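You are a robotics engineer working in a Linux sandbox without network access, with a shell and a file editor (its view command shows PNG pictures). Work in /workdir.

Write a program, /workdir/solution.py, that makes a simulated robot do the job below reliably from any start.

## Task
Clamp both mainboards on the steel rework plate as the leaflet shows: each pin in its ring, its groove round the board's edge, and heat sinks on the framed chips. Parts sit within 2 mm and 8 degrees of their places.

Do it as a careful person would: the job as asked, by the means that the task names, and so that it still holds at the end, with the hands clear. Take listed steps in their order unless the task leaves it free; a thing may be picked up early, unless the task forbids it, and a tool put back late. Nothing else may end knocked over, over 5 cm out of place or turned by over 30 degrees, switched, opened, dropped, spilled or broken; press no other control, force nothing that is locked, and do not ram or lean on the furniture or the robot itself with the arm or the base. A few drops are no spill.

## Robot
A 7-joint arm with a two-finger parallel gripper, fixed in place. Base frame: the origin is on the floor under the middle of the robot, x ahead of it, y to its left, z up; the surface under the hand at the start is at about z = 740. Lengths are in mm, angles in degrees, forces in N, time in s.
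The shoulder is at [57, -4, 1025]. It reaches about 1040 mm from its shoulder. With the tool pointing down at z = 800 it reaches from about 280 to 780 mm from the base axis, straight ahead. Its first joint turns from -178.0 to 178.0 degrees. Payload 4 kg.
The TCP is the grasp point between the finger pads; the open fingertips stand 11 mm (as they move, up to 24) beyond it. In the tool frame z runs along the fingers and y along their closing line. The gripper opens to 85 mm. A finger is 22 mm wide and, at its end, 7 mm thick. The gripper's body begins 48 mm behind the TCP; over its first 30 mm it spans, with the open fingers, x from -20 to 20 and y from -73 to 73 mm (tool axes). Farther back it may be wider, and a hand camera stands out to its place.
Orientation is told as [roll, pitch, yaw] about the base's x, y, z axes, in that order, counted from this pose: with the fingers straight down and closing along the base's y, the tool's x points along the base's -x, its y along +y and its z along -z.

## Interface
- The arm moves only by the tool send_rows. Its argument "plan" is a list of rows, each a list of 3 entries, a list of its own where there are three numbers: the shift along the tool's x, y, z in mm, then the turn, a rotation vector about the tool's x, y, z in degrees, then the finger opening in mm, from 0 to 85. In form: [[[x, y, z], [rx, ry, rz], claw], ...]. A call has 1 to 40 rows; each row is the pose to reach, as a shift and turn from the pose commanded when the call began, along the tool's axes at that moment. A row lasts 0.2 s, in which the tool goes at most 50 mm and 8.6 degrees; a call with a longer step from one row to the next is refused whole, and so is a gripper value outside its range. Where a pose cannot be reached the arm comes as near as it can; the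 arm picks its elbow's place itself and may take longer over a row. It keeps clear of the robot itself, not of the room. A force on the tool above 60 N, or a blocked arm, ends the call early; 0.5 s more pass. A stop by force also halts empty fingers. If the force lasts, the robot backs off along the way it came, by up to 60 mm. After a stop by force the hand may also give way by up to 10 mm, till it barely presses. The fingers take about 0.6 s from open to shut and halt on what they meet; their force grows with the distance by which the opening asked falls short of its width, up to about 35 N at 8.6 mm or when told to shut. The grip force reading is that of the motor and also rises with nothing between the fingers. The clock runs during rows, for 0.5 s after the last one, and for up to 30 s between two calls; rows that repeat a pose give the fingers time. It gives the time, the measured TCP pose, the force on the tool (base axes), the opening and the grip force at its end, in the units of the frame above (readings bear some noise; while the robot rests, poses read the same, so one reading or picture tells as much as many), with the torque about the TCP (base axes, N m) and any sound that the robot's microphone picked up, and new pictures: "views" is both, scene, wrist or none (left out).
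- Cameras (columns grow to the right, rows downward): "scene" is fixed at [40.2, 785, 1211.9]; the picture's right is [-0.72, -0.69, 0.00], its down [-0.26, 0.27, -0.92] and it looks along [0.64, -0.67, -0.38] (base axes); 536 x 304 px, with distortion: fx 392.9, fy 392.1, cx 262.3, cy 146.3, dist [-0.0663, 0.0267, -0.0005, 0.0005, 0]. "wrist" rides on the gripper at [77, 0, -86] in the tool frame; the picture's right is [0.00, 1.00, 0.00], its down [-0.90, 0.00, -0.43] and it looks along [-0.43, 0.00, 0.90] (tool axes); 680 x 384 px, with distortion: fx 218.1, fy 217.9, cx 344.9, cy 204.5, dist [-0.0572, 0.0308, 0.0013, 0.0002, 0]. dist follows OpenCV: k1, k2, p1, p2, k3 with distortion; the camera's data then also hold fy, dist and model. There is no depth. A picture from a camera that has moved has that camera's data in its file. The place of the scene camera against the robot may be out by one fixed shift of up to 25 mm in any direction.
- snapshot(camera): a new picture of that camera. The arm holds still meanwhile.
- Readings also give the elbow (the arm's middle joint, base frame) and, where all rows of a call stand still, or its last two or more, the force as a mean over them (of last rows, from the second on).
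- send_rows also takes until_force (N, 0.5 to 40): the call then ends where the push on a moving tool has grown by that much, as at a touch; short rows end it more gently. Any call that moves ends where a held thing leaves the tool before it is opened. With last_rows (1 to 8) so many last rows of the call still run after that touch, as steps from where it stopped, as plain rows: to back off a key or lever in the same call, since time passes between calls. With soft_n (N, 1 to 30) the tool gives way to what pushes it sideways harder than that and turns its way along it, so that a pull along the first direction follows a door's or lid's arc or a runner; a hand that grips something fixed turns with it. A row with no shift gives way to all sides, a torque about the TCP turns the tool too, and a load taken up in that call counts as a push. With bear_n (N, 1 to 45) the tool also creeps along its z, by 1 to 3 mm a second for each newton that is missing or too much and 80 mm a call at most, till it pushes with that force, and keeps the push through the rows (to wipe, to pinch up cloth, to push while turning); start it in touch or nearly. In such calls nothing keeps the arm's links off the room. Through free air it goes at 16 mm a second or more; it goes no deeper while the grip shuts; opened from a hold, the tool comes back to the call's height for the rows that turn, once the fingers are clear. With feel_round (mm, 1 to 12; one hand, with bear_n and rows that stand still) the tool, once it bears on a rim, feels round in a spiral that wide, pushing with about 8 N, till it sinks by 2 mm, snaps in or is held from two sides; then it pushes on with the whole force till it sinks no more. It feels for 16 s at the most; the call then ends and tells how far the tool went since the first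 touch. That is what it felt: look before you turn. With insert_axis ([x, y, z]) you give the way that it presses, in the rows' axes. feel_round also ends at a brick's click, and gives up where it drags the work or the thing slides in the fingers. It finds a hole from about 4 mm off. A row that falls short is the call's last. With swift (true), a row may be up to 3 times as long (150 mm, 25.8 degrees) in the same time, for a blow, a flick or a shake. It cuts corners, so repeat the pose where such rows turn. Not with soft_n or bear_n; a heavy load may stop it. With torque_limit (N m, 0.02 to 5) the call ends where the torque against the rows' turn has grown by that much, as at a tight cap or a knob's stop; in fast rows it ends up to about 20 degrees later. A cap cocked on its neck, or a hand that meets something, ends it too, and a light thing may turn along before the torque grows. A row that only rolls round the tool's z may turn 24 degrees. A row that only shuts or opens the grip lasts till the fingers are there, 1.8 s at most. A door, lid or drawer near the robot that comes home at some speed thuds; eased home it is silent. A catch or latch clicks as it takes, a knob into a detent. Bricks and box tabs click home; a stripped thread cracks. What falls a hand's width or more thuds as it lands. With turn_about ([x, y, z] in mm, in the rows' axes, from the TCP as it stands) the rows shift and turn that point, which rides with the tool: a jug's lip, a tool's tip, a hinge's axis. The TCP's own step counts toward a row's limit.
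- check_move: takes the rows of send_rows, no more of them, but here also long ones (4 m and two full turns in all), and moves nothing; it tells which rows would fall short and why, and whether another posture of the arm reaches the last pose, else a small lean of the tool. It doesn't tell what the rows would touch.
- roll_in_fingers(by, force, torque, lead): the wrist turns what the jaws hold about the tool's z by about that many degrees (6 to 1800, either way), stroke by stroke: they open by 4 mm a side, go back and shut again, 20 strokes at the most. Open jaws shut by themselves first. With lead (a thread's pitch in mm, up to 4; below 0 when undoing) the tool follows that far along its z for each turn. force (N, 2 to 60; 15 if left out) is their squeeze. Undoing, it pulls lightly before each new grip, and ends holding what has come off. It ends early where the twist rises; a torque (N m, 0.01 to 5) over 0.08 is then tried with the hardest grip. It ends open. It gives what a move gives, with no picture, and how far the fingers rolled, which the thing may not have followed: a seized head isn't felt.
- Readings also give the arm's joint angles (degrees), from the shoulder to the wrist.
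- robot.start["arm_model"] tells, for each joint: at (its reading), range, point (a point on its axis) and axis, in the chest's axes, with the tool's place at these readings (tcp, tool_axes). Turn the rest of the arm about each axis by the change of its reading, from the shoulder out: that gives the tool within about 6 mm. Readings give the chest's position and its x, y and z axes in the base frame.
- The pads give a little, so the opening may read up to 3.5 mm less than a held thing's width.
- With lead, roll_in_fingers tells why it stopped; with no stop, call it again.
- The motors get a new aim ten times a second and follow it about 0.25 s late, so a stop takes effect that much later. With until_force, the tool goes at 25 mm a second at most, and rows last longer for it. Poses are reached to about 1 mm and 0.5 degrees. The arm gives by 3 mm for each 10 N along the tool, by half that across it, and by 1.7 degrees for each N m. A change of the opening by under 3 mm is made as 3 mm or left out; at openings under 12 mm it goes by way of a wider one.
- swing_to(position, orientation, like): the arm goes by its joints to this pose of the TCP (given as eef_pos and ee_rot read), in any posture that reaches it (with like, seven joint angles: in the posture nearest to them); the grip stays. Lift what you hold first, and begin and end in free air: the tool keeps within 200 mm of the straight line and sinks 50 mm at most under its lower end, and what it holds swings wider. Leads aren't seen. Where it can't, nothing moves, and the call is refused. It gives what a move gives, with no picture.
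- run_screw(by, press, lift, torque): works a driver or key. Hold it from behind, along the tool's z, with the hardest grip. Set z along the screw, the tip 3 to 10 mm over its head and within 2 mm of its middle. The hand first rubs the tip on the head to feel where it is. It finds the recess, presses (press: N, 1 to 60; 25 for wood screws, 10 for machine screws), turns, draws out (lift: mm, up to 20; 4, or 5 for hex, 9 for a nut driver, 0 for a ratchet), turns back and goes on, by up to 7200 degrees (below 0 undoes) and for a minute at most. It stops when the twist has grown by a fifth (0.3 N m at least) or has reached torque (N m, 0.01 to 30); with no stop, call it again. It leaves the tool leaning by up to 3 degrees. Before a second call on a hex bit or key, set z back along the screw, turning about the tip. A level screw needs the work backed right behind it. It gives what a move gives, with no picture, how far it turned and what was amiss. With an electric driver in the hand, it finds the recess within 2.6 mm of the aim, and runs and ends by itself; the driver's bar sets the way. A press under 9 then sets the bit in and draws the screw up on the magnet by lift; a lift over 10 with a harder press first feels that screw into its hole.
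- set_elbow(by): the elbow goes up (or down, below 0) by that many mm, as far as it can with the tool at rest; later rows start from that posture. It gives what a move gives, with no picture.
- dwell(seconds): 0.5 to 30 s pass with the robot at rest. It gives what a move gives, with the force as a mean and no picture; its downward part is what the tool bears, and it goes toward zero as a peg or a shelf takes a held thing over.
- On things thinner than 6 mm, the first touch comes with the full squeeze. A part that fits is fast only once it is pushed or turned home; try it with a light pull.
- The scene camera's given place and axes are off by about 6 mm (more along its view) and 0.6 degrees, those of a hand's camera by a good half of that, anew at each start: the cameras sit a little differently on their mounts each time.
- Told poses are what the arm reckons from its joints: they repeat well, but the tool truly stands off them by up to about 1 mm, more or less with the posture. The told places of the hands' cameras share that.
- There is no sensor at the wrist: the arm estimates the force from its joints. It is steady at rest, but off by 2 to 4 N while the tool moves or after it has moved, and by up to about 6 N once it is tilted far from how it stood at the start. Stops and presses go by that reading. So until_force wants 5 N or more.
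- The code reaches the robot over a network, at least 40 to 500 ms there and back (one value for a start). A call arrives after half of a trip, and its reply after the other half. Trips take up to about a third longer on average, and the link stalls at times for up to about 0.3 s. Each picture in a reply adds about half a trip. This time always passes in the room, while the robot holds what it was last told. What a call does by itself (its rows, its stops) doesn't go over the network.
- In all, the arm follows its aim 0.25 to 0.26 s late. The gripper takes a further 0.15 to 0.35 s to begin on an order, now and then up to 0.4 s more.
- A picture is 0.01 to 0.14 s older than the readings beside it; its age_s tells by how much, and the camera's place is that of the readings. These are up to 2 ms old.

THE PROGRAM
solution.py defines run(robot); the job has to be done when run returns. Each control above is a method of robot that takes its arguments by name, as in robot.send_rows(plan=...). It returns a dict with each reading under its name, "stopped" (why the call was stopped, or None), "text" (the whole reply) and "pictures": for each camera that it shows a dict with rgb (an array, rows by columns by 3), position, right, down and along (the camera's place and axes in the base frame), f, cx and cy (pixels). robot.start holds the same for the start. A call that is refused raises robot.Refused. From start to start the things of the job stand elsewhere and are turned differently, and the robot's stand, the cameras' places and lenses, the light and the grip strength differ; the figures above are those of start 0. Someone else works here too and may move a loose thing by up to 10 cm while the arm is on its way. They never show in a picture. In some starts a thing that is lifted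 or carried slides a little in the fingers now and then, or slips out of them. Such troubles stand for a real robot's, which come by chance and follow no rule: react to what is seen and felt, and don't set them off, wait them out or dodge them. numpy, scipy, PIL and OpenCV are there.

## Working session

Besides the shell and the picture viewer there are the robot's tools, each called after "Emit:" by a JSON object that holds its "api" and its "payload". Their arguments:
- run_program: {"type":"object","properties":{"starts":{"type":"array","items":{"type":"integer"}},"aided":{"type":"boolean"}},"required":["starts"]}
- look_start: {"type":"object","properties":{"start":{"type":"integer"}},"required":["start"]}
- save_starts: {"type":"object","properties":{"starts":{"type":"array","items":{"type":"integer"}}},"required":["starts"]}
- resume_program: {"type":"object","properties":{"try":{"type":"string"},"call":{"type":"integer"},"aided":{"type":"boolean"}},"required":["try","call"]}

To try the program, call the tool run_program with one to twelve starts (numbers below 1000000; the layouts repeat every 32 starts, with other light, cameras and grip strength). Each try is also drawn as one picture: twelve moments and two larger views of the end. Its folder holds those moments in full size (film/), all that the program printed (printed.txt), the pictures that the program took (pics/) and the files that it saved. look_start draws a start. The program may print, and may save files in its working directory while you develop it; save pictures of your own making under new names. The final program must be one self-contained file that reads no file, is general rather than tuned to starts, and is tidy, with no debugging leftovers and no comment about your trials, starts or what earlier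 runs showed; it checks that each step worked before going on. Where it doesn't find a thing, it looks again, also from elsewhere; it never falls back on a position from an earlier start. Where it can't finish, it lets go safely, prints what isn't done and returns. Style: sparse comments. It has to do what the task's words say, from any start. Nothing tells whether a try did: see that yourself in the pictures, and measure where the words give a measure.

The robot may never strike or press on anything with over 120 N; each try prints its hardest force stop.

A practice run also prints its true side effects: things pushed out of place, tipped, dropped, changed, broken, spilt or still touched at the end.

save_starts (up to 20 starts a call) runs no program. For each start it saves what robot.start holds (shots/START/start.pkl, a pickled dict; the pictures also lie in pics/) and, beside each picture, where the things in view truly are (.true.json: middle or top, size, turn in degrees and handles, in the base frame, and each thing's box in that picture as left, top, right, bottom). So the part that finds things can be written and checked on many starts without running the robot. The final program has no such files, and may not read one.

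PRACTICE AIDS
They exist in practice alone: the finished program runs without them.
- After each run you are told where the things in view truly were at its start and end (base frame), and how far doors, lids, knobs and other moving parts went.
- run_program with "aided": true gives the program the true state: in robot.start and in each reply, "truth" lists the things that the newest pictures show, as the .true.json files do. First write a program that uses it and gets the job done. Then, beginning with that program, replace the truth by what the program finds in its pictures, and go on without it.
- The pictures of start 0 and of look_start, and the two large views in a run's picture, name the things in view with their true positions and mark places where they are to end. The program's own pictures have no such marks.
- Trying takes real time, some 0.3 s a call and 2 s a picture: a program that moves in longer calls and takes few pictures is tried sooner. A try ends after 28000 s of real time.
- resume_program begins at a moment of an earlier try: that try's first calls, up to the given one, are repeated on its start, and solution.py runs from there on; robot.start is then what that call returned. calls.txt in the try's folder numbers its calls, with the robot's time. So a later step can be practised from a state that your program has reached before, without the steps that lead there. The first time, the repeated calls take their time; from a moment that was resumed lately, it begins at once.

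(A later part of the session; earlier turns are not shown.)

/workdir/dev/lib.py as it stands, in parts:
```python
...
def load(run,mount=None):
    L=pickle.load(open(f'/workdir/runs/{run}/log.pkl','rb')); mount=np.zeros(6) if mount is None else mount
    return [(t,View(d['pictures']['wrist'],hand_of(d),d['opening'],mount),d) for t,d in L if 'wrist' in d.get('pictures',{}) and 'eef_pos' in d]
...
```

Emit:
{"api": "run_program", "payload": {"starts": [400,401,402,403,404,405,406,407,408,409,410,411]}}

```text
start 400: the program ran to its end; ended at 737 s after 334 calls; force stops 0; side effects: none; picture: runs/070_start400/film.png
truly, at the start (base frame, mm): customer mainboard middle [665.0, 235.0, 756.0], turned -90.0 degrees; donor mainboard middle [665.0, 330.0, 756.0], turned -90.0 degrees; steel rework plate middle [575.0, 65.0, 753.0], turned -90.0 degrees; red clamp pin middle [675.0, -37.0, 754.0], turned -17.0 degrees; red clamp pin middle [673.0, -82.0, 754.0], turned 108.0 degrees; blue clamp pin middle [471.0, 168.0, 754.0], turned -102.0 degrees; blue clamp pin middle [673.0, -259.0, 754.0], turned 50.0 degrees; yellow clamp pin middle [638.0, -164.0, 754.0], turned 29.0 degrees; red clamp pin middle [516.0, -252.0, 754.0], turned 113.0 degrees; red clamp pin middle [709.0, -14.0, 754.0], turned 14.0 degrees; blue clamp pin middle [739.0, 35.0, 754.0], turned 60.0 degrees; blue clamp pin middle [429.0, -195.0, 748.0], turned 171.0 degrees; large heat sink middle [560.0, 267.0, 751.0], turned 68.0 degrees; small heat sink middle [457.0, 372.0, 751.0], turned -42.0 degrees; large heat sink middle [545.0, 324.0, 751.0], turned 4.0 degrees; small heat sink middle [350.0, 131.0, 745.0], turned -168.0 degrees
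truly, at the end (base frame, mm): customer mainboard middle [576.0, 122.0, 758.0], turned -90.0 degrees; donor mainboard middle [575.0, 10.0, 758.0], turned -90.0 degrees; steel rework plate middle [575.0, 66.0, 753.0], turned -90.0 degrees; red clamp pin middle [536.0, 118.0, 760.0], turned 27.0 degrees; red clamp pin middle [615.0, 4.0, 760.0], turned 123.0 degrees; blue clamp pin middle [559.0, 94.0, 760.0], turned -117.0 degrees; blue clamp pin middle [575.0, 38.0, 760.0], turned 138.0 degrees; yellow clamp pin middle [591.0, 94.0, 760.0], turned 45.0 degrees; red clamp pin middle [536.0, 14.0, 760.0], turned 174.0 degrees; red clamp pin middle [615.0, 128.0, 760.0], turned 59.0 degrees; blue clamp pin middle [577.0, 150.0, 760.0], turned 61.0 degrees; blue clamp pin middle [581.0, -18.0, 760.0], turned -40.0 degrees; large heat sink middle [591.0, 128.0, 763.0], turned -91.0 degrees; small heat sink middle [596.0, 2.0, 763.0], turned -88.0 degrees; large heat sink middle [559.0, 7.0, 763.0], turned 89.0 degrees; small heat sink middle [556.0, 114.0, 763.0], turned 89.0 degrees

start 401: the program ran to its end; ended at 871 s after 367 calls; force stops 0; side effects: none; picture: runs/070_start401/film.png
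truly, at the start (base frame, mm): customer mainboard middle [715.0, 235.0, 756.0], turned -90.0 degrees; donor mainboard middle [715.0, 330.0, 756.0], turned -90.0 degrees; steel rework plate middle [625.0, 65.0, 753.0], turned -90.0 degrees; red clamp pin middle [731.0, 146.0, 754.0], turned 98.0 degrees; red clamp pin middle [770.0, -13.0, 754.0], turned 53.0 degrees; blue clamp pin middle [428.0, 40.0, 748.0], turned -26.0 degrees; blue clamp pin middle [725.0, -233.0, 754.0], turned 170.0 degrees; yellow clamp pin middle [756.0, -257.0, 754.0], turned -137.0 degrees; red clamp pin middle [517.0, -291.0, 747.0], turned 178.0 degrees; red clamp pin middle [651.0, -114.0, 754.0], turned 100.0 degrees; blue clamp pin middle [787.0, -119.0, 754.0], turned -125.0 degrees; blue clamp pin middle [533.0, -73.0, 754.0], turned 143.0 degrees; large heat sink middle [719.0, 3.0, 751.0], turned 76.0 degrees; small heat sink middle [520.0, -6.0, 751.0], turned -147.0 degrees; large heat sink middle [597.0, 396.0, 751.0], turned 89.0 degrees; small heat sink middle [494.0, 245.0, 751.0], turned 141.0 degrees
truly, at the end (base frame, mm): customer mainboard middle [625.0, 121.0, 758.0], turned -90.0 degrees; donor mainboard middle [625.0, 9.0, 758.0], turned -90.0 degrees; steel rework plate middle [625.0, 65.0, 753.0], turned -90.0 degrees; red clamp pin middle [665.0, 127.0, 760.0], turned 98.0 degrees; red clamp pin middle [585.0, 117.0, 760.0], turned 98.0 degrees; blue clamp pin middle [627.0, 150.0, 760.0], turned -26.0 degrees; blue clamp pin middle [626.0, 37.0, 760.0], turned -100.0 degrees; yellow clamp pin middle [641.0, 93.0, 760.0], turned 180.0 degrees; red clamp pin middle [585.0, 14.0, 760.0], turned -85.0 degrees; red clamp pin middle [665.0, 3.0, 760.0],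 turned 145.0 degrees; blue clamp pin middle [631.0, -19.0, 760.0], turned 9.0 degrees; blue clamp pin middle [609.0, 94.0, 760.0], turned 157.0 degrees; large heat sink middle [640.0, 127.0, 763.0], turned 90.0 degrees; small heat sink middle [605.0, 113.0, 763.0], turned 87.0 degrees; large heat sink middle [609.0, 6.0, 763.0], turned 90.0 degrees; small heat sink middle [646.0, 1.0, 763.0], turned 90.0 degrees

start 402: the program ran to its end; ended at 853 s after 356 calls; force stops 0; side effects: none; picture: runs/070_start402/film.png
truly, at the start (base frame, mm): customer mainboard middle [665.0, 185.0, 756.0], turned -90.0 degrees; donor mainboard middle [665.0, 280.0, 756.0], turned -90.0 degrees; steel rework plate middle [575.0, 15.0, 753.0], turned -90.0 degrees; red clamp pin middle [709.0, -27.0, 754.0], turned -41.0 degrees; red clamp pin middle [694.0, 45.0, 754.0], turned 49.0 degrees; blue clamp pin middle [323.0, -100.0, 748.0], turned -150.0 degrees; blue clamp pin middle [693.0, -295.0, 754.0], turned 120.0 degrees; yellow clamp pin middle [585.0, -263.0, 754.0], turned 47.0 degrees; red clamp pin middle [450.0, -281.0, 754.0], turned 109.0 degrees; red clamp pin middle [739.0, -160.0, 754.0], turned 80.0 degrees; blue clamp pin middle [701.0, -182.0, 754.0], turned 46.0 degrees; blue clamp pin middle [502.0, -192.0, 754.0], turned -4.0 degrees; large heat sink middle [666.0, 86.0, 751.0], turned -7.0 degrees; small heat sink middle [529.0, -119.0, 751.0], turned 58.0 degrees; large heat sink middle [579.0, 277.0, 751.0], turned -17.0 degrees; small heat sink middle [447.0, 327.0, 751.0], turned 167.0 degrees
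truly, at the end (base frame, mm): customer mainboard middle [573.0, 71.0, 758.0], turned -90.0 degrees; donor mainboard middle [574.0, -41.0, 758.0], turned -90.0 degrees; steel rework plate middle [574.0, 15.0, 753.0], turned -90.0 degrees; red clamp pin middle [533.0, 66.0, 760.0], turned -25.0 degrees; red clamp pin middle [614.0, 77.0, 760.0], turned 48.0 degrees; blue clamp pin middle [574.0, -13.0, 760.0], turned -120.0 degrees; blue clamp pin middle [580.0, -70.0, 760.0], turned -90.0 degrees; yellow clamp pin middle [590.0, 43.0, 760.0], turned 77.0 degrees; red clamp pin middle [534.0, -37.0, 760.0], turned 139.0 degrees; red clamp pin middle [614.0, -47.0, 760.0], turned 126.0 degrees; blue clamp pin middle [576.0, 99.0, 760.0], turned 62.0 degrees; blue clamp pin middle [557.0, 43.0, 760.0], turned 11.0 degrees; large heat sink middle [588.0, 77.0, 763.0], turned -90.0 degrees; small heat sink middle [553.0, 63.0, 763.0], turned 92.0 degrees; large heat sink middle [558.0, -45.0, 763.0], turned 90.0 degrees; small heat sink middle [595.0, -49.0, 763.0], turned 92.0 degrees

start 403: the program ran to its end; ended at 985 s after 472 calls; force stops 0; side effects: none; picture: runs/070_start403/film.png
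truly, at the start (base frame, mm): customer mainboard middle [665.0, -15.0, 756.0], turned -90.0 degrees; donor mainboard middle [665.0, 80.0, 756.0], turned -90.0 degrees; steel rework plate middle [593.0, -169.0, 753.0], turned 8.0 degrees; red clamp pin middle [679.0, -343.0, 754.0], turned 161.0 degrees; red clamp pin middle [625.0, -284.0, 754.0], turned -175.0 degrees; blue clamp pin middle [405.0, -223.0, 748.0], turned 63.0 degrees; blue clamp pin middle [558.0, -539.0, 748.0], turned -119.0 degrees; yellow clamp pin middle [650.0, -521.0, 754.0], turned 19.0 degrees; red clamp pin middle [462.0, -411.0, 754.0], turned -67.0 degrees; red clamp pin middle [677.0, -287.0, 754.0], turned 180.0 degrees; blue clamp pin middle [754.0, -409.0, 747.0], turned -90.0 degrees; blue clamp pin middle [380.0, -306.0, 748.0], turned 143.0 degrees; large heat sink middle [733.0, 24.0, 751.0], turned 133.0 degrees; small heat sink middle [540.0, 130.0, 751.0], turned -103.0 degrees; large heat sink middle [588.0, 151.0, 751.0], turned -145.0 degrees; small heat sink middle [509.0, 118.0, 751.0], turned 124.0 degrees
truly, at the end (base frame, mm): customer mainboard middle [542.0, -176.0, 758.0], turned 8.0 degrees; donor mainboard middle [653.0, -161.0, 758.0], turned 8.0 degrees; steel rework plate middle [598.0, -168.0, 753.0], turned 8.0 degrees; red clamp pin middle [653.0, -120.0, 760.0], turned 168.0 degrees; red clamp pin middle [531.0, -137.0, 760.0], turned -167.0 degrees; blue clamp pin middle [572.0, -188.0, 760.0], turned 177.0 degrees; blue clamp pin middle [681.0, -151.0, 760.0], turned -109.0 degrees; yellow clamp pin middle [568.0, -157.0, 760.0], turned 88.0 degrees; red clamp pin middle [655.0, -200.0, 760.0], turned 121.0 degrees; red clamp pin middle [552.0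, -216.0, 760.0], turned 170.0 degrees; blue clamp pin middle [626.0, -164.0, 760.0], turned -87.0 degrees; blue clamp pin middle [514.0, -178.0, 760.0], turned 2.0 degrees; large heat sink middle [534.0, -162.0, 763.0], turned -173.0 degrees; small heat sink middle [658.0, -139.0, 763.0], turned -171.0 degrees; large heat sink middle [659.0, -176.0, 763.0], turned -172.0 degrees; small heat sink middle [552.0, -194.0, 763.0], turned 7.0 degrees

start 404: the program ran to its end; ended at 812 s after 420 calls; force stops 0; side effects: none; picture: runs/070_start404/film.png
truly, at the start (base frame, mm): customer mainboard middle [665.0, 235.0, 756.0], turned -90.0 degrees; donor mainboard middle [665.0, 330.0, 756.0], turned -90.0 degrees; steel rework plate middle [575.0, 65.0, 753.0], turned -90.0 degrees; red clamp pin middle [670.0, -9.0, 754.0], turned 179.0 degrees; red clamp pin middle [732.0, 39.0, 754.0], turned -57.0 degrees; blue clamp pin middle [463.0, 105.0, 754.0], turned -82.0 degrees; blue clamp pin middle [578.0, -287.0, 748.0], turned -163.0 degrees; yellow clamp pin middle [620.0, -179.0, 754.0], turned -156.0 degrees; red clamp pin middle [388.0, 92.0, 748.0], turned -164.0 degrees; red clamp pin middle [726.0, -74.0, 754.0], turned 143.0 degrees; blue clamp pin middle [754.0, -16.0, 747.0], turned -10.0 degrees; blue clamp pin middle [461.0, -212.0, 754.0], turned -107.0 degrees; large heat sink middle [726.0, 263.0, 751.0], turned -107.0 degrees; small heat sink middle [534.0, 417.0, 745.0], turned 122.0 degrees; large heat sink middle [730.0, 303.0, 751.0], turned -129.0 degrees; small heat sink middle [484.0, -5.0, 751.0], turned 56.0 degrees
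truly, at the end (base frame, mm): customer mainboard middle [576.0, 122.0, 758.0], turned -91.0 degrees; donor mainboard middle [575.0, 10.0, 758.0], turned -90.0 degrees; steel rework plate middle [576.0, 66.0, 753.0], turned -90.0 degrees; red clamp pin middle [615.0, 4.0, 760.0], turned -180.0 degrees; red clamp pin middle [616.0, 129.0, 760.0], turned 2.0 degrees; blue clamp pin middle [560.0, 94.0, 760.0], turned -96.0 degrees; blue clamp pin middle [576.0, 38.0, 760.0], turned -72.0 degrees; yellow clamp pin middle [592.0, 94.0, 760.0], turned -141.0 degrees; red clamp pin middle [535.0, 118.0, 760.0], turned -180.0 degrees; red clamp pin middle [535.0, 15.0, 760.0], turned -172.0 degrees; blue clamp pin middle [578.0, 150.0, 760.0], turned -76.0 degrees; blue clamp pin middle [582.0, -17.0, 760.0], turned 44.0 degrees; large heat sink middle [591.0, 128.0, 763.0], turned 88.0 degrees; small heat sink middle [596.0, 2.0, 763.0], turned -89.0 degrees; large heat sink middle [560.0, 6.0, 763.0], turned -90.0 degrees; small heat sink middle [556.0, 114.0, 763.0], turned 89.0 degrees

start 405: the program ran to its end; ended at 724 s after 359 calls; force stops 0; side effects: none; picture: runs/070_start405/film.png
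truly, at the start (base frame, mm): customer mainboard middle [665.0, 185.0, 756.0], turned -90.0 degrees; donor mainboard middle [665.0, 280.0, 756.0], turned -90.0 degrees; steel rework plate middle [575.0, 15.0, 753.0], turned -90.0 degrees; red clamp pin middle [666.0, -198.0, 754.0], turned 139.0 degrees; red clamp pin middle [596.0, -194.0, 754.0], turned 24.0 degrees; blue clamp pin middle [475.0, -227.0, 754.0], turned 72.0 degrees; blue clamp pin middle [570.0, -298.0, 754.0], turned -94.0 degrees; yellow clamp pin middle [696.0, -252.0, 754.0], turned 135.0 degrees; red clamp pin middle [362.0, 6.0, 748.0], turned -40.0 degrees; red clamp pin middle [716.0, -66.0, 754.0], turned 100.0 degrees; blue clamp pin middle [669.0, -33.0, 754.0], turned 60.0 degrees; blue clamp pin middle [466.0, -315.0, 754.0], turned -145.0 degrees; large heat sink middle [724.0, 32.0, 751.0], turned -5.0 degrees; small heat sink middle [463.0, -50.0, 751.0], turned -144.0 degrees; large heat sink middle [736.0, 281.0, 751.0], turned -74.0 degrees; small heat sink middle [524.0, 160.0, 751.0], turned -64.0 degrees
truly, at the end (base frame, mm): customer mainboard middle [576.0, 72.0, 758.0], turned -90.0 degrees; donor mainboard middle [576.0, -40.0, 758.0], turned -90.0 degrees; steel rework plate middle [576.0, 16.0, 753.0], turned -90.0 degrees; red clamp pin middle [536.0, -36.0, 760.0], turned 161.0 degrees; red clamp pin middle [616.0, -46.0, 760.0], turned 42.0 degrees; blue clamp pin middle [559.0, 44.0, 760.0], turned 102.0 degrees; blue clamp pin middle [578.0, 100.0, 760.0], turned -60.0 degrees; yellow clamp pin middle [592.0, 43.0, 760.0], turned 153.0 degrees; red clamp pin middle [536.0, 67.0, 760.0], turned -40.0 degrees; red clamp pin middle [616.0, 78.0, 760.0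], turned 145.0 degrees; blue clamp pin middle [576.0, -13.0, 760.0], turned 105.0 degrees; blue clamp pin middle [582.0, -69.0, 760.0], turned 21.0 degrees; large heat sink middle [591.0, 78.0, 763.0], turned 91.0 degrees; small heat sink middle [597.0, -48.0, 763.0], turned -89.0 degrees; large heat sink middle [561.0, -44.0, 763.0], turned -90.0 degrees; small heat sink middle [556.0, 64.0, 763.0], turned -92.0 degrees

start 406: the program ran to its end; ended at 700 s after 342 calls; force stops 0; side effects: none; picture: runs/070_start406/film.png
truly, at the start (base frame, mm): customer mainboard middle [665.0, 285.0, 756.0], turned -90.0 degrees; donor mainboard middle [665.0, 380.0, 756.0], turned -90.0 degrees; steel rework plate middle [575.0, 115.0, 753.0], turned -90.0 degrees; red clamp pin middle [559.0, -92.0, 754.0], turned -160.0 degrees; red clamp pin middle [666.0, 97.0, 754.0], turned -37.0 degrees; blue clamp pin middle [393.0, 5.0, 748.0], turned 163.0 degrees; blue clamp pin middle [585.0, -201.0, 754.0], turned 12.0 degrees; yellow clamp pin middle [650.0, -127.0, 754.0], turned 46.0 degrees; red clamp pin middle [441.0, -106.0, 754.0], turned 57.0 degrees; red clamp pin middle [735.0, 98.0, 754.0], turned 134.0 degrees; blue clamp pin middle [738.0, -36.0, 754.0], turned -166.0 degrees; blue clamp pin middle [458.0, -203.0, 754.0], turned -93.0 degrees; large heat sink middle [719.0, 154.0, 751.0], turned 116.0 degrees; small heat sink middle [427.0, 353.0, 745.0], turned -38.0 degrees; large heat sink middle [662.0, 447.0, 751.0], turned -13.0 degrees; small heat sink middle [453.0, 206.0, 751.0], turned 64.0 degrees
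truly, at the end (base frame, mm): customer mainboard middle [575.0, 172.0, 758.0], turned -90.0 degrees; donor mainboard middle [574.0, 59.0, 758.0], turned -90.0 degrees; steel rework plate middle [575.0, 115.0, 753.0], turned -90.0 degrees; red clamp pin middle [615.0, 53.0, 760.0], turned -115.0 degrees; red clamp pin middle [615.0, 177.0, 760.0], turned -7.0 degrees; blue clamp pin middle [559.0, 143.0, 760.0], turned 72.0 degrees; blue clamp pin middle [580.0, 31.0, 760.0], turned 161.0 degrees; yellow clamp pin middle [591.0, 143.0, 760.0], turned 61.0 degrees; red clamp pin middle [534.0, 64.0, 760.0], turned 102.0 degrees; red clamp pin middle [535.0, 168.0, 760.0], turned 180.0 degrees; blue clamp pin middle [577.0, 200.0, 760.0], turned -152.0 degrees; blue clamp pin middle [575.0, 88.0, 760.0], turned -3.0 degrees; large heat sink middle [590.0, 178.0, 763.0], turned 90.0 degrees; small heat sink middle [595.0, 51.0, 763.0], turned -89.0 degrees; large heat sink middle [559.0, 56.0, 763.0], turned 90.0 degrees; small heat sink middle [555.0, 164.0, 763.0], turned 90.0 degrees

start 407: the program ran to its end; ended at 831 s after 399 calls; force stops 0; side effects: none; picture: runs/070_start407/film.png
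truly, at the start (base frame, mm): customer mainboard middle [665.0, 235.0, 756.0], turned -90.0 degrees; donor mainboard middle [665.0, 330.0, 756.0], turned -90.0 degrees; steel rework plate middle [570.0, 81.0, 753.0], turned -171.0 degrees; red clamp pin middle [685.0, -133.0, 754.0], turned -88.0 degrees; red clamp pin middle [613.0, -45.0, 754.0], turned 73.0 degrees; blue clamp pin middle [381.0, -55.0, 748.0], turned -113.0 degrees; blue clamp pin middle [557.0, -289.0, 748.0], turned 160.0 degrees; yellow clamp pin middle [725.0, -251.0, 754.0], turned -83.0 degrees; red clamp pin middle [459.0, -179.0, 754.0], turned -13.0 degrees; red clamp pin middle [548.0, -105.0, 754.0], turned -1.0 degrees; blue clamp pin middle [731.0, -15.0, 754.0], turned 0.0 degrees; blue clamp pin middle [406.0, -226.0, 748.0], turned 152.0 degrees; large heat sink middle [605.0, 194.0, 751.0], turned 154.0 degrees; small heat sink middle [483.0, 295.0, 751.0], turned -36.0 degrees; large heat sink middle [609.0, 404.0, 751.0], turned -21.0 degrees; small heat sink middle [429.0, 284.0, 745.0], turned 109.0 degrees
truly, at the end (base frame, mm): customer mainboard middle [628.0, 90.0, 758.0], turned -171.0 degrees; donor mainboard middle [517.0, 73.0, 758.0], turned -171.0 degrees; steel rework plate middle [572.0, 82.0, 753.0], turned -171.0 degrees; red clamp pin middle [515.0, 113.0, 760.0], turned -63.0 degrees; red clamp pin middle [640.0, 52.0, 760.0], turned 82.0 degrees; blue clamp pin middle [655.0, 93.0, 760.0], turned 16.0 degrees; blue clamp pin middle [545.0, 77.0, 760.0], turned -85.0 degrees; yellow clamp pin middle [602.0, 70.0, 760.0], turned -35.0 degrees; red clamp pin middle [517.0, 33.0, 760.0], turned 11.0 degrees; red clamp pin middle [616.0, 129.0, 760.0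], turned 24.0 degrees; blue clamp pin middle [598.0, 102.0, 760.0], turned 68.0 degrees; blue clamp pin middle [489.0, 63.0, 760.0], turned -94.0 degrees; large heat sink middle [636.0, 77.0, 763.0], turned -170.0 degrees; small heat sink middle [617.0, 109.0, 763.0], turned 7.0 degrees; large heat sink middle [511.0, 88.0, 763.0], turned 9.0 degrees; small heat sink middle [512.0, 51.0, 763.0], turned 8.0 degrees

start 408: the program ran to its end; ended at 843 s after 404 calls; force stops 0; side effects: none; picture: runs/070_start408/film.png
truly, at the start (base frame, mm): customer mainboard middle [646.0, 294.0, 756.0], turned -89.0 degrees; donor mainboard middle [644.0, 389.0, 756.0], turned -89.0 degrees; steel rework plate middle [558.0, 122.0, 753.0], turned -89.0 degrees; red clamp pin middle [656.0, 12.0, 754.0], turned 150.0 degrees; red clamp pin middle [718.0, 144.0, 754.0], turned -149.0 degrees; blue clamp pin middle [438.0, -97.0, 754.0], turned 157.0 degrees; blue clamp pin middle [593.0, -161.0, 754.0], turned 87.0 degrees; yellow clamp pin middle [613.0, -237.0, 748.0], turned 85.0 degrees; red clamp pin middle [429.0, 101.0, 754.0], turned -8.0 degrees; red clamp pin middle [692.0, -49.0, 754.0], turned 44.0 degrees; blue clamp pin middle [661.0, 112.0, 754.0], turned -95.0 degrees; blue clamp pin middle [443.0, -229.0, 748.0], turned -67.0 degrees; large heat sink middle [576.0, 279.0, 751.0], turned -78.0 degrees; small heat sink middle [452.0, 1.0, 751.0], turned -8.0 degrees; large heat sink middle [554.0, 446.0, 751.0], turned -89.0 degrees; small heat sink middle [456.0, 146.0, 751.0], turned -52.0 degrees
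truly, at the end (base frame, mm): customer mainboard middle [561.0, 182.0, 758.0], turned -89.0 degrees; donor mainboard middle [563.0, 70.0, 758.0], turned -89.0 degrees; steel rework plate middle [562.0, 125.0, 753.0], turned -89.0 degrees; red clamp pin middle [603.0, 63.0, 760.0], turned 151.0 degrees; red clamp pin middle [601.0, 189.0, 760.0], turned -88.0 degrees; blue clamp pin middle [563.0, 209.0, 760.0], turned -172.0 degrees; blue clamp pin middle [569.0, 41.0, 760.0], turned -122.0 degrees; yellow clamp pin middle [577.0, 153.0, 760.0], turned 114.0 degrees; red clamp pin middle [521.0, 176.0, 760.0], turned 8.0 degrees; red clamp pin middle [522.0, 74.0, 760.0], turned 58.0 degrees; blue clamp pin middle [545.0, 153.0, 760.0], turned 128.0 degrees; blue clamp pin middle [562.0, 97.0, 760.0], turned 24.0 degrees; large heat sink middle [576.0, 188.0, 763.0], turned -91.0 degrees; small heat sink middle [583.0, 62.0, 763.0], turned 90.0 degrees; large heat sink middle [547.0, 65.0, 763.0], turned -89.0 degrees; small heat sink middle [542.0, 174.0, 763.0], turned -90.0 degrees

start 409: the program ran to its end; ended at 803 s after 342 calls; force stops 0; side effects: none; picture: runs/070_start409/film.png
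truly, at the start (base frame, mm): customer mainboard middle [665.0, 235.0, 756.0], turned -90.0 degrees; donor mainboard middle [665.0, 330.0, 756.0], turned -90.0 degrees; steel rework plate middle [575.0, 65.0, 753.0], turned -90.0 degrees; red clamp pin middle [708.0, 129.0, 754.0], turned 122.0 degrees; red clamp pin middle [710.0, 76.0, 754.0], turned 58.0 degrees; blue clamp pin middle [471.0, -171.0, 754.0], turned 178.0 degrees; blue clamp pin middle [678.0, -164.0, 754.0], turned -128.0 degrees; yellow clamp pin middle [574.0, -245.0, 754.0], turned -90.0 degrees; red clamp pin middle [453.0, 83.0, 754.0], turned 42.0 degrees; red clamp pin middle [718.0, 30.0, 754.0], turned 16.0 degrees; blue clamp pin middle [581.0, -115.0, 754.0], turned -121.0 degrees; blue clamp pin middle [465.0, -92.0, 754.0], turned 127.0 degrees; large heat sink middle [676.0, 39.0, 751.0], turned -84.0 degrees; small heat sink middle [430.0, -19.0, 745.0], turned 124.0 degrees; large heat sink middle [545.0, 380.0, 751.0], turned -112.0 degrees; small heat sink middle [396.0, 96.0, 745.0], turned 138.0 degrees
truly, at the end (base frame, mm): customer mainboard middle [575.0, 122.0, 758.0], turned -90.0 degrees; donor mainboard middle [575.0, 10.0, 758.0], turned -90.0 degrees; steel rework plate middle [575.0, 66.0, 753.0], turned -90.0 degrees; red clamp pin middle [615.0, 128.0, 760.0], turned 122.0 degrees; red clamp pin middle [535.0, 14.0, 760.0], turned 43.0 degrees; blue clamp pin middle [575.0, 38.0, 760.0], turned -92.0 degrees; blue clamp pin middle [581.0, -19.0, 760.0], turned 7.0 degrees; yellow clamp pin middle [592.0, 94.0, 760.0], turned -60.0 degrees; red clamp pin middle [535.0, 117.0, 760.0], turned 71.0 degrees; red clamp pin middle [616.0, 4.0, 760.0], turned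 17.0 degrees; blue clamp pin middle [577.0, 150.0, 760.0], turned -107.0 degrees; blue clamp pin middle [560.0, 94.0, 760.0], turned 75.0 degrees; large heat sink middle [590.0, 128.0, 763.0], turned -90.0 degrees; small heat sink middle [596.0, 2.0, 763.0], turned 91.0 degrees; large heat sink middle [559.0, 6.0, 763.0], turned -91.0 degrees; small heat sink middle [555.0, 114.0, 763.0], turned 90.0 degrees

start 410: the program ran to its end; ended at 952 s after 406 calls; force stops 0; side effects: none; picture: runs/070_start410/film.png
truly, at the start (base frame, mm): customer mainboard middle [658.0, 197.0, 756.0], turned -89.0 degrees; donor mainboard middle [656.0, 292.0, 756.0], turned -89.0 degrees; steel rework plate middle [571.0, 25.0, 753.0], turned -89.0 degrees; red clamp pin middle [673.0, 135.0, 754.0], turned 117.0 degrees; red clamp pin middle [710.0, -97.0, 754.0], turned -24.0 degrees; blue clamp pin middle [455.0, 166.0, 754.0], turned 40.0 degrees; blue clamp pin middle [725.0, -218.0, 754.0], turned 139.0 degrees; yellow clamp pin middle [668.0, -242.0, 754.0], turned -115.0 degrees; red clamp pin middle [481.0, -125.0, 754.0], turned -164.0 degrees; red clamp pin middle [625.0, -135.0, 754.0], turned 97.0 degrees; blue clamp pin middle [727.0, 51.0, 754.0], turned 29.0 degrees; blue clamp pin middle [526.0, -165.0, 754.0], turned -73.0 degrees; large heat sink middle [748.0, 177.0, 748.0], turned 177.0 degrees; small heat sink middle [482.0, 310.0, 751.0], turned 109.0 degrees; large heat sink middle [730.0, 270.0, 751.0], turned -10.0 degrees; small heat sink middle [459.0, 349.0, 751.0], turned 73.0 degrees
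truly, at the end (base frame, mm): customer mainboard middle [567.0, 76.0, 758.0], turned -89.0 degrees; donor mainboard middle [569.0, -36.0, 758.0], turned -89.0 degrees; steel rework plate middle [568.0, 20.0, 753.0], turned -89.0 degrees; red clamp pin middle [606.0, 83.0, 760.0], turned 104.0 degrees; red clamp pin middle [529.0, -32.0, 760.0], turned -7.0 degrees; blue clamp pin middle [552.0, 48.0, 760.0], turned -45.0 degrees; blue clamp pin middle [569.0, -8.0, 760.0], turned -129.0 degrees; yellow clamp pin middle [583.0, 48.0, 760.0], turned -89.0 degrees; red clamp pin middle [527.0, 71.0, 760.0], turned -104.0 degrees; red clamp pin middle [609.0, -41.0, 760.0], turned 114.0 degrees; blue clamp pin middle [568.0, 104.0, 760.0], turned 26.0 degrees; blue clamp pin middle [576.0, -64.0, 760.0], turned 79.0 degrees; large heat sink middle [554.0, -40.0, 763.0], turned 91.0 degrees; small heat sink middle [547.0, 67.0, 763.0], turned 91.0 degrees; large heat sink middle [581.0, 82.0, 763.0], turned -90.0 degrees; small heat sink middle [591.0, -43.0, 763.0], turned 92.0 degrees

start 411: the program ran to its end; ended at 799 s after 372 calls; force stops 0; side effects: none; picture: runs/070_start411/film.png
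truly, at the start (base frame, mm): customer mainboard middle [665.0, 285.0, 756.0], turned -90.0 degrees; donor mainboard middle [665.0, 380.0, 756.0], turned -90.0 degrees; steel rework plate middle [575.0, 115.0, 753.0], turned -90.0 degrees; red clamp pin middle [715.0, 47.0, 754.0], turned 3.0 degrees; red clamp pin middle [687.0, 95.0, 754.0], turned -136.0 degrees; blue clamp pin middle [429.0, 86.0, 748.0], turned 28.0 degrees; blue clamp pin middle [717.0, -162.0, 754.0], turned 99.0 degrees; yellow clamp pin middle [658.0, -140.0, 754.0], turned -81.0 degrees; red clamp pin middle [482.0, 39.0, 754.0], turned -171.0 degrees; red clamp pin middle [643.0, -20.0, 754.0], turned 111.0 degrees; blue clamp pin middle [698.0, 169.0, 754.0], turned -179.0 degrees; blue clamp pin middle [532.0, -220.0, 754.0], turned 29.0 degrees; large heat sink middle [579.0, 303.0, 751.0], turned -52.0 degrees; small heat sink middle [479.0, 102.0, 751.0], turned 10.0 degrees; large heat sink middle [716.0, 461.0, 749.0], turned -84.0 degrees; small heat sink middle [407.0, 161.0, 745.0], turned 31.0 degrees
truly, at the end (base frame, mm): customer mainboard middle [575.0, 172.0, 758.0], turned -91.0 degrees; donor mainboard middle [575.0, 60.0, 758.0], turned -90.0 degrees; steel rework plate middle [575.0, 116.0, 753.0], turned -90.0 degrees; red clamp pin middle [536.0, 65.0, 760.0], turned 3.0 degrees; red clamp pin middle [616.0, 178.0, 760.0], turned -108.0 degrees; blue clamp pin middle [577.0, 200.0, 760.0], turned 27.0 degrees; blue clamp pin middle [581.0, 31.0, 760.0], turned -134.0 degrees; yellow clamp pin middle [592.0, 143.0, 760.0], turned -67.0 degrees; red clamp pin middle [535.0, 168.0, 760.0], turned -141.0 degrees; red clamp pin middle [616.0, 54.0, 760.0],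 turned 126.0 degrees; blue clamp pin middle [559.0, 144.0, 760.0], turned -180.0 degrees; blue clamp pin middle [575.0, 88.0, 760.0], turned 114.0 degrees; large heat sink middle [559.0, 56.0, 763.0], turned -90.0 degrees; small heat sink middle [555.0, 164.0, 763.0], turned -92.0 degrees; large heat sink middle [590.0, 178.0, 763.0], turned -91.0 degrees; small heat sink middle [596.0, 52.0, 763.0], turned 90.0 degrees
```

```bash
cd /workdir; python3 dev/chk.py <<E
400 576 122 758 -90 575 10 758 -90 575 66 753 -90 536 118 760 615 4 760 559 94 760 575 38 760 591 94 760 536 14 760 615 128 760 577 150 760 581 -18 760 591 128 763 -91 596 2 763 -88 559 7 763 89 556 114 763 89
401 625 121 758 -90 625 9 758 -90 625 65 753 -90 665 127 760 585 117 760 627 150 760 626 37 760 641 93 760 585 14 760 665 3 760 631 -19 760 609 94 760 640 127 763 90 605 113 763 87 609 6 763 90 646 1 763 90
402 573 71 758 -90 574 -41 758 -90 574 15 753 -90 533 66 760 614 77 760 574 -13 760 580 -70 760 590 43 760 534 -37 760 614 -47 760 576 99 760 557 43 760 588 77 763 -90 553 63 763 92 558 -45 763 90 595 -49 763 92
403 542 -176 758 8 653 -161 758 8 598 -168 753 8 653 -120 760 531 -137 760 572 -188 760 681 -151 760 568 -157 760 655 -200 760 552 -216 760 626 -164 760 514 -178 760 534 -162 763 -173 658 -139 763 -171 659 -176 763 -172 552 -194 763 7
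404 576 122 758 -91 575 10 758 -90 576 66 753 -90 615 4 760 616 129 760 560 94 760 576 38 760 592 94 760 535 118 760 535 15 760 578 150 760 582 -17 760 591 128 763 88 596 2 763 -89 560 6 763 -90 556 114 763 89
405 576 72 758 -90 576 -40 758 -90 576 16 753 -90 536 -36 760 616 -46 760 559 44 760 578 100 760 592 43 760 536 67 760 616 78 760 576 -13 760 582 -69 760 591 78 763 91 597 -48 763 -89 561 -44 763 -90 556 64 763 -92
406 575 172 758 -90 574 59 758 -90 575 115 753 -90 615 53 760 615 177 760 559 143 760 580 31 760 591 143 760 534 64 760 535 168 760 577 200 760 575 88 760 590 178 763 90 595 51 763 -89 559 56 763 90 555 164 763 90
407 628 90 758 -171 517 73 758 -171 572 82 753 -171 515 113 760 640 52 760 655 93 760 545 77 760 602 70 760 517 33 760 616 129 760 598 102 760 489 63 760 636 77 763 -170 617 109 763 7 511 88 763 9 512 51 763 8
408 561 182 758 -89 563 70 758 -89 562 125 753 -89 603 63 760 601 189 760 563 209 760 569 41 760 577 153 760 521 176 760 522 74 760 545 153 760 562 97 760 576 188 763 -91 583 62 763 90 547 65 763 -89 542 174 763 -90
409 575 122 758 -90 575 10 758 -90 575 66 753 -90 615 128 760 535 14 760 575 38 760 581 -19 760 592 94 760 535 117 760 616 4 760 577 150 760 560 94 760 590 128 763 -90 596 2 763 91 559 6 763 -91 555 114 763 90
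410 567 76 758 -89 569 -36 758 -89 568 20 753 -89 606 83 760 529 -32 760 552 48 760 569 -8 760 583 48 760 527 71 760 609 -41 760 568 104 760 576 -64 760 554 -40 763 91 547 67 763 91 581 82 763 -90 591 -43 763 92
411 575 172 758 -91 575 60 758 -90 575 116 753 -90 536 65 760 616 178 760 577 200 760 581 31 760 592 143 760 535 168 760 616 54 760 559 144 760 575 88 760 559 56 763 -90 555 164 763 -92 590 178 763 -91 596 52 763 90
E
sed -i 's/069_/070_/' /tmp/t7.py /tmp/t6.py; python3 /tmp/t7.py | grep -v '^[0-9]* 12 g' | cut -c1-170; python3 /tmp/t6.py | tail -12 | cut -c1-170
```

```text
400 boards 0.5 pins 1.2 sinks 0.9 dz 0.6 rings 1.7 turn 2 | as rounded 1.1
401 boards 0.2 pins 1.4 sinks 0.8 dz 0.6 rings 2.3 turn 3 | as rounded 1.7
402 boards 0.6 pins 1.4 sinks 0.6 dz 0.6 rings 2.3 turn 2 | as rounded 1.9
403 boards 0.6 pins 1.6 sinks 1.2 dz 0.6 rings 2.4 turn 1 | as rounded 1.8
404 boards 0.5 pins 1.6 sinks 0.5 dz 0.6 rings 2.3 turn 2 | as rounded 1.6
405 boards 0.6 pins 1.2 sinks 0.9 dz 0.6 rings 2.1 turn 2 | as rounded 1.7
406 boards 0.7 pins 1.4 sinks 0.7 dz 0.6 rings 2.2 turn 1 | as rounded 1.7
407 boards 0.9 pins 1.6 sinks 0.8 dz 0.6 rings 2.5 turn 2 | as rounded 1.6
408 boards 0.9 pins 1.4 sinks 1.3 dz 0.6 rings 2.3 turn 2 | as rounded 1.7
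409 boards 0.4 pins 1.4 sinks 0.4 dz 0.6 rings 2.3 turn 1 | as rounded 1.7
410 boards 0.5 pins 1.1 sinks 0.6 dz 0.6 rings 1.7 turn 2 | as rounded 1.1
411 boards 0.4 pins 1.6 sinks 0.4 dz 0.6 rings 2.3 turn 2 | as rounded 1.9
108 repeats [ 0 57 32  8  7  4]
first gauge [0.71 0.01] [0.36 0.39] last gauge [0.68 0.04] [0.22 0.33] audit [0.69 0.03] [0.33 0.35] diff [ 0.01 -0.01] [0.32 0.21] 0.3974174617035641
audit noise [0.07 0.06]
-2 -0.2 0 
-0.2 0 0 
0 0.2 0 
0.2 0.4 11 [0.2  0.39 0.44 0.56 0.81]
0.4 0.6 30 [0.1  0.44 0.54 0.66 1.08]
0.6 0.85 44 [0.05 0.62 0.71 0.85 1.09]
0.85 3 23 [0.41 0.82 0.99 1.04 1.32]
norm [0.78 1.1  1.33 1.33]
400 2 (0.91 0.81) (0.60 0.71) (1.10 0.28) (0.86 0.03) audit [ 1.07 -0.08]
401 9 (0.18 -0.16) (1.11 -0.18) (-0.18 -0.32) (1.14 -0.13) (0.66 -0.10) audit [ 0.56 -0.03]
401 10 (1.20 -0.09) (-0.20 -0.04) (1.37 -0.02) (-0.09 0.02) (0.64 0.06) audit [0.67 0.06]
402 8 (0.95 -0.13) (0.65 0.74) (0.95 0.57) (0.61 -0.18) audit [ 0.54 -0.05]
403 4 (1.20 0.37) (-0.37 0.03) (1.35 0.10) (0.84 -0.04) audit [ 0.71 -0.12]
403 9 (0.06 -0.11) (0.47 -0.71) (0.15 0.21) (1.14 0.34) (0.37 0.05) audit [0.14 0.06]
404 2 (0.11 0.09) (0.28 0.33) (1.32 -0.55) (0.70 0.34) audit [1.02 0.09]
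404 4 (0.51 -1.32) (0.57 -1.22) (0.72 -0.71) (0.55 -0.65) audit [ 0.61 -0.64]
405 6 (1.20 -0.08) (0.26 0.71) (1.32 -0.22) (0.48 0.51) audit [0.5  0.16]
409 5 (1.10 -0.18) (0.12 -0.02) (1.06 -0.13) (1.17 0.23) audit [0.64 0.18]
411 7 (1.53 -0.39) (1.09 -0.37) (0.08 0.41) (0.99 -0.33) (1.00 -0.31) audit [ 0.94 -0.38]
5 red pin of the customer board [-62.    39.35] 12 before [0.33 0.42 0.68 0.81 1.12] board after [-0.2   0.27  0.64] jumps 0
6 red pin of the customer board [-52.   -39.35] 12 before [0.14 0.52 0.64 0.8  1.01] board after [-0.21  0.27  0.47] jumps 0
8 blue pin of the donor board [28.65  0.  ] 24 before [0.41 0.48 0.56 0.76 1.07] board after [-0.25  0.31  0.62] jumps 0
9 red pin of the donor board [62.   39.35] 12 before [-0.02  0.49  0.65  0.88  1.27] board after [0.14 0.36 0.75] jumps 0
10 red pin of the donor board [ 51.   -39.35] 12 before [0.08 0.43 0.57 1.03 1.14] board after [-0.64  0.22  0.63] jumps 0
-1 0 4 0
0 0.2 3 0
0.2 0.4 5 0
0.4 0.6 35 0
0.6 0.8 25 0
0.8 1 17 0
1 2 19 0
```

```bash
cd /workdir; for d in runs/070_*; do echo "$d: $(grep -v '^\[' $d/printed.txt | cut -c1-130 | tr '\n' '|' | cut -c1-420)"; done; cat dev/chk.py
```

```text
runs/070_start400: Both boards are clamped and all heat sinks are in place.|                                                                                                                                  |
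runs/070_start401: Both boards are clamped and all heat sinks are in place.|                                                                                                                                  |
runs/070_start402: Both boards are clamped and all heat sinks are in place.|                                                                                                                                  |
runs/070_start403: Looking again: the arm has no clear way.|Looking again: the arm has no clear way.|Both boards are clamped and all heat sinks are in place.|                                                                                                                                  |
runs/070_start404: Both boards are clamped and all heat sinks are in place.|                                                                                                                                  |
runs/070_start405: Looking again: no part is in sight for the blue pin of the donor board.|Both boards are clamped and all heat sinks are in place.|                                                                                                                                  |
runs/070_start406: Both boards are clamped and all heat sinks are in place.|                                                                                                                                  |
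runs/070_start407: Looking again: a part slipped out of the fingers.|Looking again: the fingers met something on their way down.|Both boards are clamped and all heat sinks are in place.|                                                                                                                                  |
runs/070_start408: Looking again: a part slipped out of the fingers.|Looking again: no blue pin is where one was seen.|Both boards are clamped and all heat sinks are in place.|                                                                                                                                  |
runs/070_start409: Looking again: no blue pin is where one was seen.|Both boards are clamped and all heat sinks are in place.|                                                                                                                                  |
runs/070_start410: Both boards are clamped and all heat sinks are in place.|                                                                                                                                  |
runs/070_start411: Looking again: no copper sink is where one was seen.|Both boards are clamped and all heat sinks are in place.|                                                                                                                                  |
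"""stdin lines: name, then x y z yaw for both boards and the plate, x y z for 9 pins (r r b b y r r b b), x y z yaw for 4 sinks (L S L S)"""
exec(open('/workdir/dev/lib.py').read())
for line in sys.stdin:
    w=line.split()
    if not w: continue
    n=list(map(float,w[1:])); assert len(n)==12+27+16,(w[0],len(n))
    B=np.reshape(n[:12],(3,4)); P=np.reshape(n[12:39],(9,3)); S=np.reshape(n[39:],(4,4))
    things=[(BOARDS[i].kind,B[i,:3],B[i,3]) for i in (0,1)]+[(PINS[c],p,None) for c,p in zip('red red blue blue yellow red red blue blue'.split(),P)]+[(k,s[:3],s[3]) for k,s in zip((LARGE,SMALL)*2,S)]
    def errs(d):
        pl=Pose(vec(B[2,0]+d[0],B[2,1]+d[1],752.2),rz(B[2,3]+d[2])); out=[]
        for place in PLACES:
            t=pl@place.pose
            k,p,yaw=min((x for x in things if x[0] is place.kind),key=lambda x:np.linalg.norm(x[1]-t.p))
            out.append((np.linalg.norm((p-t.p)[:2]),abs(p[2]-t.p[2]),np.linalg.norm((p-pl(place.ring))[:2])*k.round,0 if yaw is None else abs(wrap(yaw-t.yaw,360 if k.family=='board' else 180))))
        return np.array(out)
    d=min(lattice(*[np.linspace(-.5,.5,5)]*3),key=lambda d:(errs(d)[:,0]**2).sum()); e=errs(d)
    print(w[0],'boards %.1f pins %.1f sinks %.1f'%(e[:2,0].max(),e[2:11,0].max(),e[11:,0].max()),'dz %.1f rings %.1f turn %.0f'%tuple(e[:,1:].max(0)),'| as rounded %.1f'%errs(np.zeros(3))[:,0].max())
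```

```bash
cd /workdir; grep -n "ring\|PIN_SLACK" src/*.py | cut -c1-220; grep -n "class Place" -A50 src/b_w_things.py src/b_x_site.py | cut -d- -f2- | cut -c1-200 | head -90
```

```text
src/a_geom.py:81:    return cv2.getStructuringElement(cv2.MORPH_ELLIPSE, (2 * radius + 1,) * 2)
src/b_view.py:94:    def ring(centre, radius, layer, gap):
src/b_w_things.py:7:PIN_SLACK = 0.6  # so that a board, which has play on its pegs, does not bump its pins
src/b_w_things.py:59:    def ring(self):
src/b_w_things.py:60:        """The middle of a pin's ring. The plate's print is a little smaller than the layout that its pegs give."""
src/b_w_things.py:68:        """How the thing is set down before it is slid home, relative to its place: a pin outside its ring,
src/b_w_things.py:85:PINS = {colour: Kind(colour, "pin", vec(15, 15, 16), Lines.ring(8 * UP, 3.65, WHITE, 1.8)) for colour in ("red", "blue", "yellow")}
src/b_w_things.py:96:    for name, (colour, x, chips, rings) in layout.items():
src/b_w_things.py:104:                     for tint, side, along in rings])
src/b_w_things.py:115:RINGS = [Lines.ring(place.ring, 8.67, {"red": RED, "blue": BLUE, "yellow": WARM}[place.kind.colour], 1.4)
src/b_w_things.py:213:    """Positive where the pin's white ring and its groove lie as in that pose."""
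src/b_w_things.py:228:    """The pose of a pin of that kind that stands near point, by its white ring; None if there is none."""
src/b_w_things.py:286:    """The pose of a thing in the fingers, or None. Where fins don't show or glare hides a pin's ring, the given pose stands."""
src/b_x_site.py:171:        """The plate's pose as this view alone has it, before the camera is calibrated; None if too few rings show."""
src/b_x_site.py:172:        def rings_in(view):
src/b_x_site.py:173:            found = [(ring.points.mean(0), *ring.search([view], self.plate, 16, 0.8)) for ring in RINGS]
src/b_x_site.py:176:        found = max(map(rings_in, view.depths()), key=lambda rings: sum(score for _, _, score in rings))
src/b_x_site.py:189:            raise Failed("too few of the plate's rings are in sight")
src/d_plan.py:45:    def bearing(self, point):
src/d_plan.py:63:        a, b = (wrap(x.yaw - self.bearing(x.p)) for x in (hand, before))
src/d_plan.py:239:        bearing, found = self.bearing(point), []
src/d_plan.py:242:        yaws = [self.arm.aim.yaw - 180] + [bearing + a for a in range(45, 316, 30)]
src/d_plan.py:244:            R = tool(yaw, tilt, bearing)
src/e_job.py:198:        bearing = self.planner.bearing(middle)
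src/e_job.py:202:                     for more in (0, 40) for R in (tool(bearing + yaw + turn) for turn in (0, 20, -20))]
src/e_job.py:208:        goal = Pose(spot + tip_length(16) * UP, tool(bearing + 180))
src/e_job.py:318:        """Sets a pin on the plate outside its ring and slides it in, so that its groove takes the board's edge."""
src/e_job.py:329:            for out, step in ((np.clip(before, PIN_SLACK + 2, 4.5), 1.5), (PIN_SLACK, 1)):
src/e_job.py:336:            blocked = PIN_SLACK + 0.3 < before < error.p[0] + 0.3
src/e_job.py:337:            if abs(error.p[1]) < 0.7 and (abs(error.p[0] - PIN_SLACK) < 0.3 or blocked):
src/e_job.py:370:        """Whether a thing is within the 2 mm and 8 degrees asked for, with a margin for the doubt of measuring."""
src/e_job.py:381:        yaw = site.plate.yaw + 90 + 180 * (abs(wrap(site.plate.yaw - 90 - self.planner.bearing(site.plate.p))) > 90)
src/e_job.py:383:            R = tool(yaw + turn, tilt, self.planner.bearing(site.plate.p))
src/e_job.py:441:        """Brings the gripped thing to its place. A small part gets up to three tries for a close fit."""
src/b_w_things.py:51:class Place:
52-    """Where a thing belongs, in the plate's frame. A pin's x points away from its board."""
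53-    name: str
54-    kind: Kind
55-    pose: Pose
56-    board: "Place" = None
57-
58-    @property
59-    def ring(self):
60-        """The middle of a pin's ring. The plate's print is a little smaller than the layout that its pegs give."""
61-        return self.pose.p * [0.9895, 0.984, 0]
62-
63-    @property
64-    def inward(self):
65-        return np.sign(self.board.pose.p - self.pose.p) * [1, 1, 0]
66-
67-    def entry(self):
68-        """How the thing is set down before it is slid home, relative to its place: a pin outside its ring,
69-        a heat sink leant onto one corner, which keeps the fingers off the pins."""
70-        if self.kind.family != "sink":
71-            return Pose(vec(8 * self.kind.round, 0, 0), np.eye(3))
72-        corner, R = (self.inward - UP) * self.kind.size / 2, spin(14 * unit(np.cross(UP, self.inward)))
73-        return Pose(corner - R @ corner - SINK_SLIDE * self.inward, R)
74-
75-
76-def sink_kind(width):
77-    fins, along = width * FIN_PITCH * vec(-1.5, -0.5, 0.5, 1.5), width * np.linspace(-0.35, 0.35, 5)
78-    lines = [Lines.of(lattice(fins, along, [5.5]), vec(1, 0, 0), BRIGHT, width * FIN_PITCH / 2)]
79-    for s in (-1, 1):
80-        lines.append(Lines.of(lattice(np.r_[fins - 0.25, fins + 0.25], [s * width / 2], [5.5]), vec(0, -s, 0), WARM, 0.9, True))
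81-        lines.append(Lines.of(lattice([s * width / 2], along, [5.5]), vec(-s, 0, 0), WARM, 0.9, True))
82-    return Kind("copper", "sink", vec(width, width, 11), Lines.join(lines))
83-
84-
85-PINS = {colour: Kind(colour, "pin", vec(15, 15, 16), Lines.ring(8 * UP, 3.65, WHITE, 1.8)) for colour in ("red", "blue", "yellow")}
86-LARGE, SMALL = sink_kind(16), sink_kind(11)
87-WARM_KINDS = [LARGE, SMALL, PINS["yellow"]]
88-
89-
90-def leaflet_steps():
91-    """The places, step by step as on the leaflet."""
92-    layout = {"customer": ("grey", -56, [(-6, 15), (8, -20)],
93-                           [("yellow", 0, 16), ("blue", 0, -16), ("blue", 180, -2), ("red", 90, 6), ("red", 270, 4)]),
94-              "donor": ("green", 56, [(4, -16), (8, 21)], [("blue", 0, 6), ("blue", 180, 0), ("red", 90, -6), ("red", 270, -5)])}
95-    boards, pins, sinks = [], [], []
96-    for name, (colour, x, chips, rings) in layout.items():
97-        top = Lines.join([Lines.frame(vec(*chips[0], 1.46), (8.82, 8.82), 7, WHITE, 1.2),
98-                          Lines.frame(vec(*chips[1], 1.46), (6.33, 6.33), 5, WHITE, 1.2),
99-                          Lines.frame(-0.57 * UP, (22.42, 34.36), 12, TAN, 1.2)])
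100-        board = Place(f"{name} board", Kind(colour, "board", vec(46, 70, 3.4), top), Pose(vec(x, 0, 5.7), np.eye(3)))
101-        boards.append([board])
```

```bash
cd /workdir; ls start0/pics shots/0 shots/0/pics 2>/dev/null | head -30; python3 - <<'E'
import json,glob
f=sorted(glob.glob('/workdir/shots/*/pics/*wrist*.true.json'))[0]; print(f)
d=json.load(open(f)); 
print(json.dumps(d)[:3500])
E
```

```text
shots/0:
pics
start.pkl

shots/0/pics:
000_scene.json
000_scene.png
000_scene.true.json
000_wrist.json
000_wrist.png
000_wrist.true.json

start0/pics:
000_scene.json
000_scene.png
000_wrist.json
000_wrist.png
/workdir/shots/0/pics/000_wrist.true.json
{"time_s": 0.0, "things": [{"name": "customer mainboard", "centre": [665.0, 385.0, 756.0], "size": [46.0, 70.0, 3.0], "yaw": -90.0, "tilt": 0, "foot_top_z": [754.0, 757.0], "box": [453, 241, 476, 265]}, {"name": "donor mainboard", "centre": [665.0, 480.0, 756.0], "size": [46.0, 70.0, 3.0], "yaw": -90.0, "tilt": 0, "foot_top_z": [754.0, 757.0], "box": [488, 241, 516, 264]}, {"name": "steel rework plate", "centre": [589.0, 157.0, 753.0], "size": [224.0, 136.0, 13.0], "yaw": -2.0, "tilt": 0, "foot_top_z": [746.0, 759.0], "box": [339, 177, 407, 265]}, {"name": "red clamp pin", "centre": [608.0, 14.0, 754.0], "size": [15.0, 15.0, 16.0], "yaw": 77.0, "tilt": 0, "foot_top_z": [746.0, 762.0]}, {"name": "red clamp pin", "centre": [714.0, 284.0, 754.0], "size": [15.0, 15.0, 16.0], "yaw": -162.0, "tilt": 0, "foot_top_z": [746.0, 762.0]}, {"name": "blue clamp pin", "centre": [388.0, 111.0, 748.0], "size": [15.0, 15.0, 16.0], "yaw": 80.0, "tilt": 0, "foot_top_z": [740.0, 756.0], "box": [346, 129, 355, 138]}, {"name": "blue clamp pin", "centre": [550.0, -100.0, 754.0], "size": [15.0, 15.0, 16.0], "yaw": 57.0, "tilt": 0, "foot_top_z":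 [746.0, 762.0], "box": [249, 207, 258, 217]}, {"name": "yellow clamp pin", "centre": [669.0, -106.0, 754.0], "size": [15.0, 15.0, 16.0], "yaw": 39.0, "tilt": 0, "foot_top_z": [746.0, 762.0]}, {"name": "red clamp pin", "centre": [448.0, 216.0, 754.0], "size": [15.0, 15.0, 16.0], "yaw": 66.0, "tilt": 0, "foot_top_z": [746.0, 762.0], "box": [399, 160, 408, 170]}, {"name": "red clamp pin", "centre": [739.0, 186.0, 754.0], "size": [15.0, 15.0, 16.0], "yaw": -166.0, "tilt": 0, "foot_top_z": [746.0, 762.0]}, {"name": "blue clamp pin", "centre": [687.0, 26.0, 754.0], "size": [15.0, 15.0, 16.0], "yaw": -12.0, "tilt": 0, "foot_top_z": [746.0, 762.0]}, {"name": "blue clamp pin", "centre": [449.0, -46.0, 754.0], "size": [15.0, 15.0, 16.0], "yaw": 128.0, "tilt": 0, "foot_top_z": [746.0, 762.0], "box": [266, 162, 276, 172]}, {"name": "large heat sink", "centre": [574.0, 348.0, 751.0], "size": [16.0, 16.0, 11.0], "yaw": 165.0, "tilt": 0, "foot_top_z": [746.0, 757.0], "box": [451, 216, 461, 225]}, {"name": "small heat sink", "centre": [385.0, 252.0, 745.0], "size": [11.0, 11.0, 11.0], "yaw": 176.0, "tilt": 0, "foot_top_z": [740.0, 751.0]}, {"name": "large heat sink", "centre": [672.0, 536.0, 751.0], "size": [16.0, 16.0, 11.0], "yaw": 78.0, "tilt": 0, "foot_top_z": [746.0, 757.0], "box": [517, 249, 528, 259]}, {"name": "small heat sink", "centre": [460.0, 288.0, 751.0], "size": [11.0, 11.0, 11.0], "yaw": 142.0, "tilt": 0, "foot_top_z": [746.0, 757.0]}]}
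```

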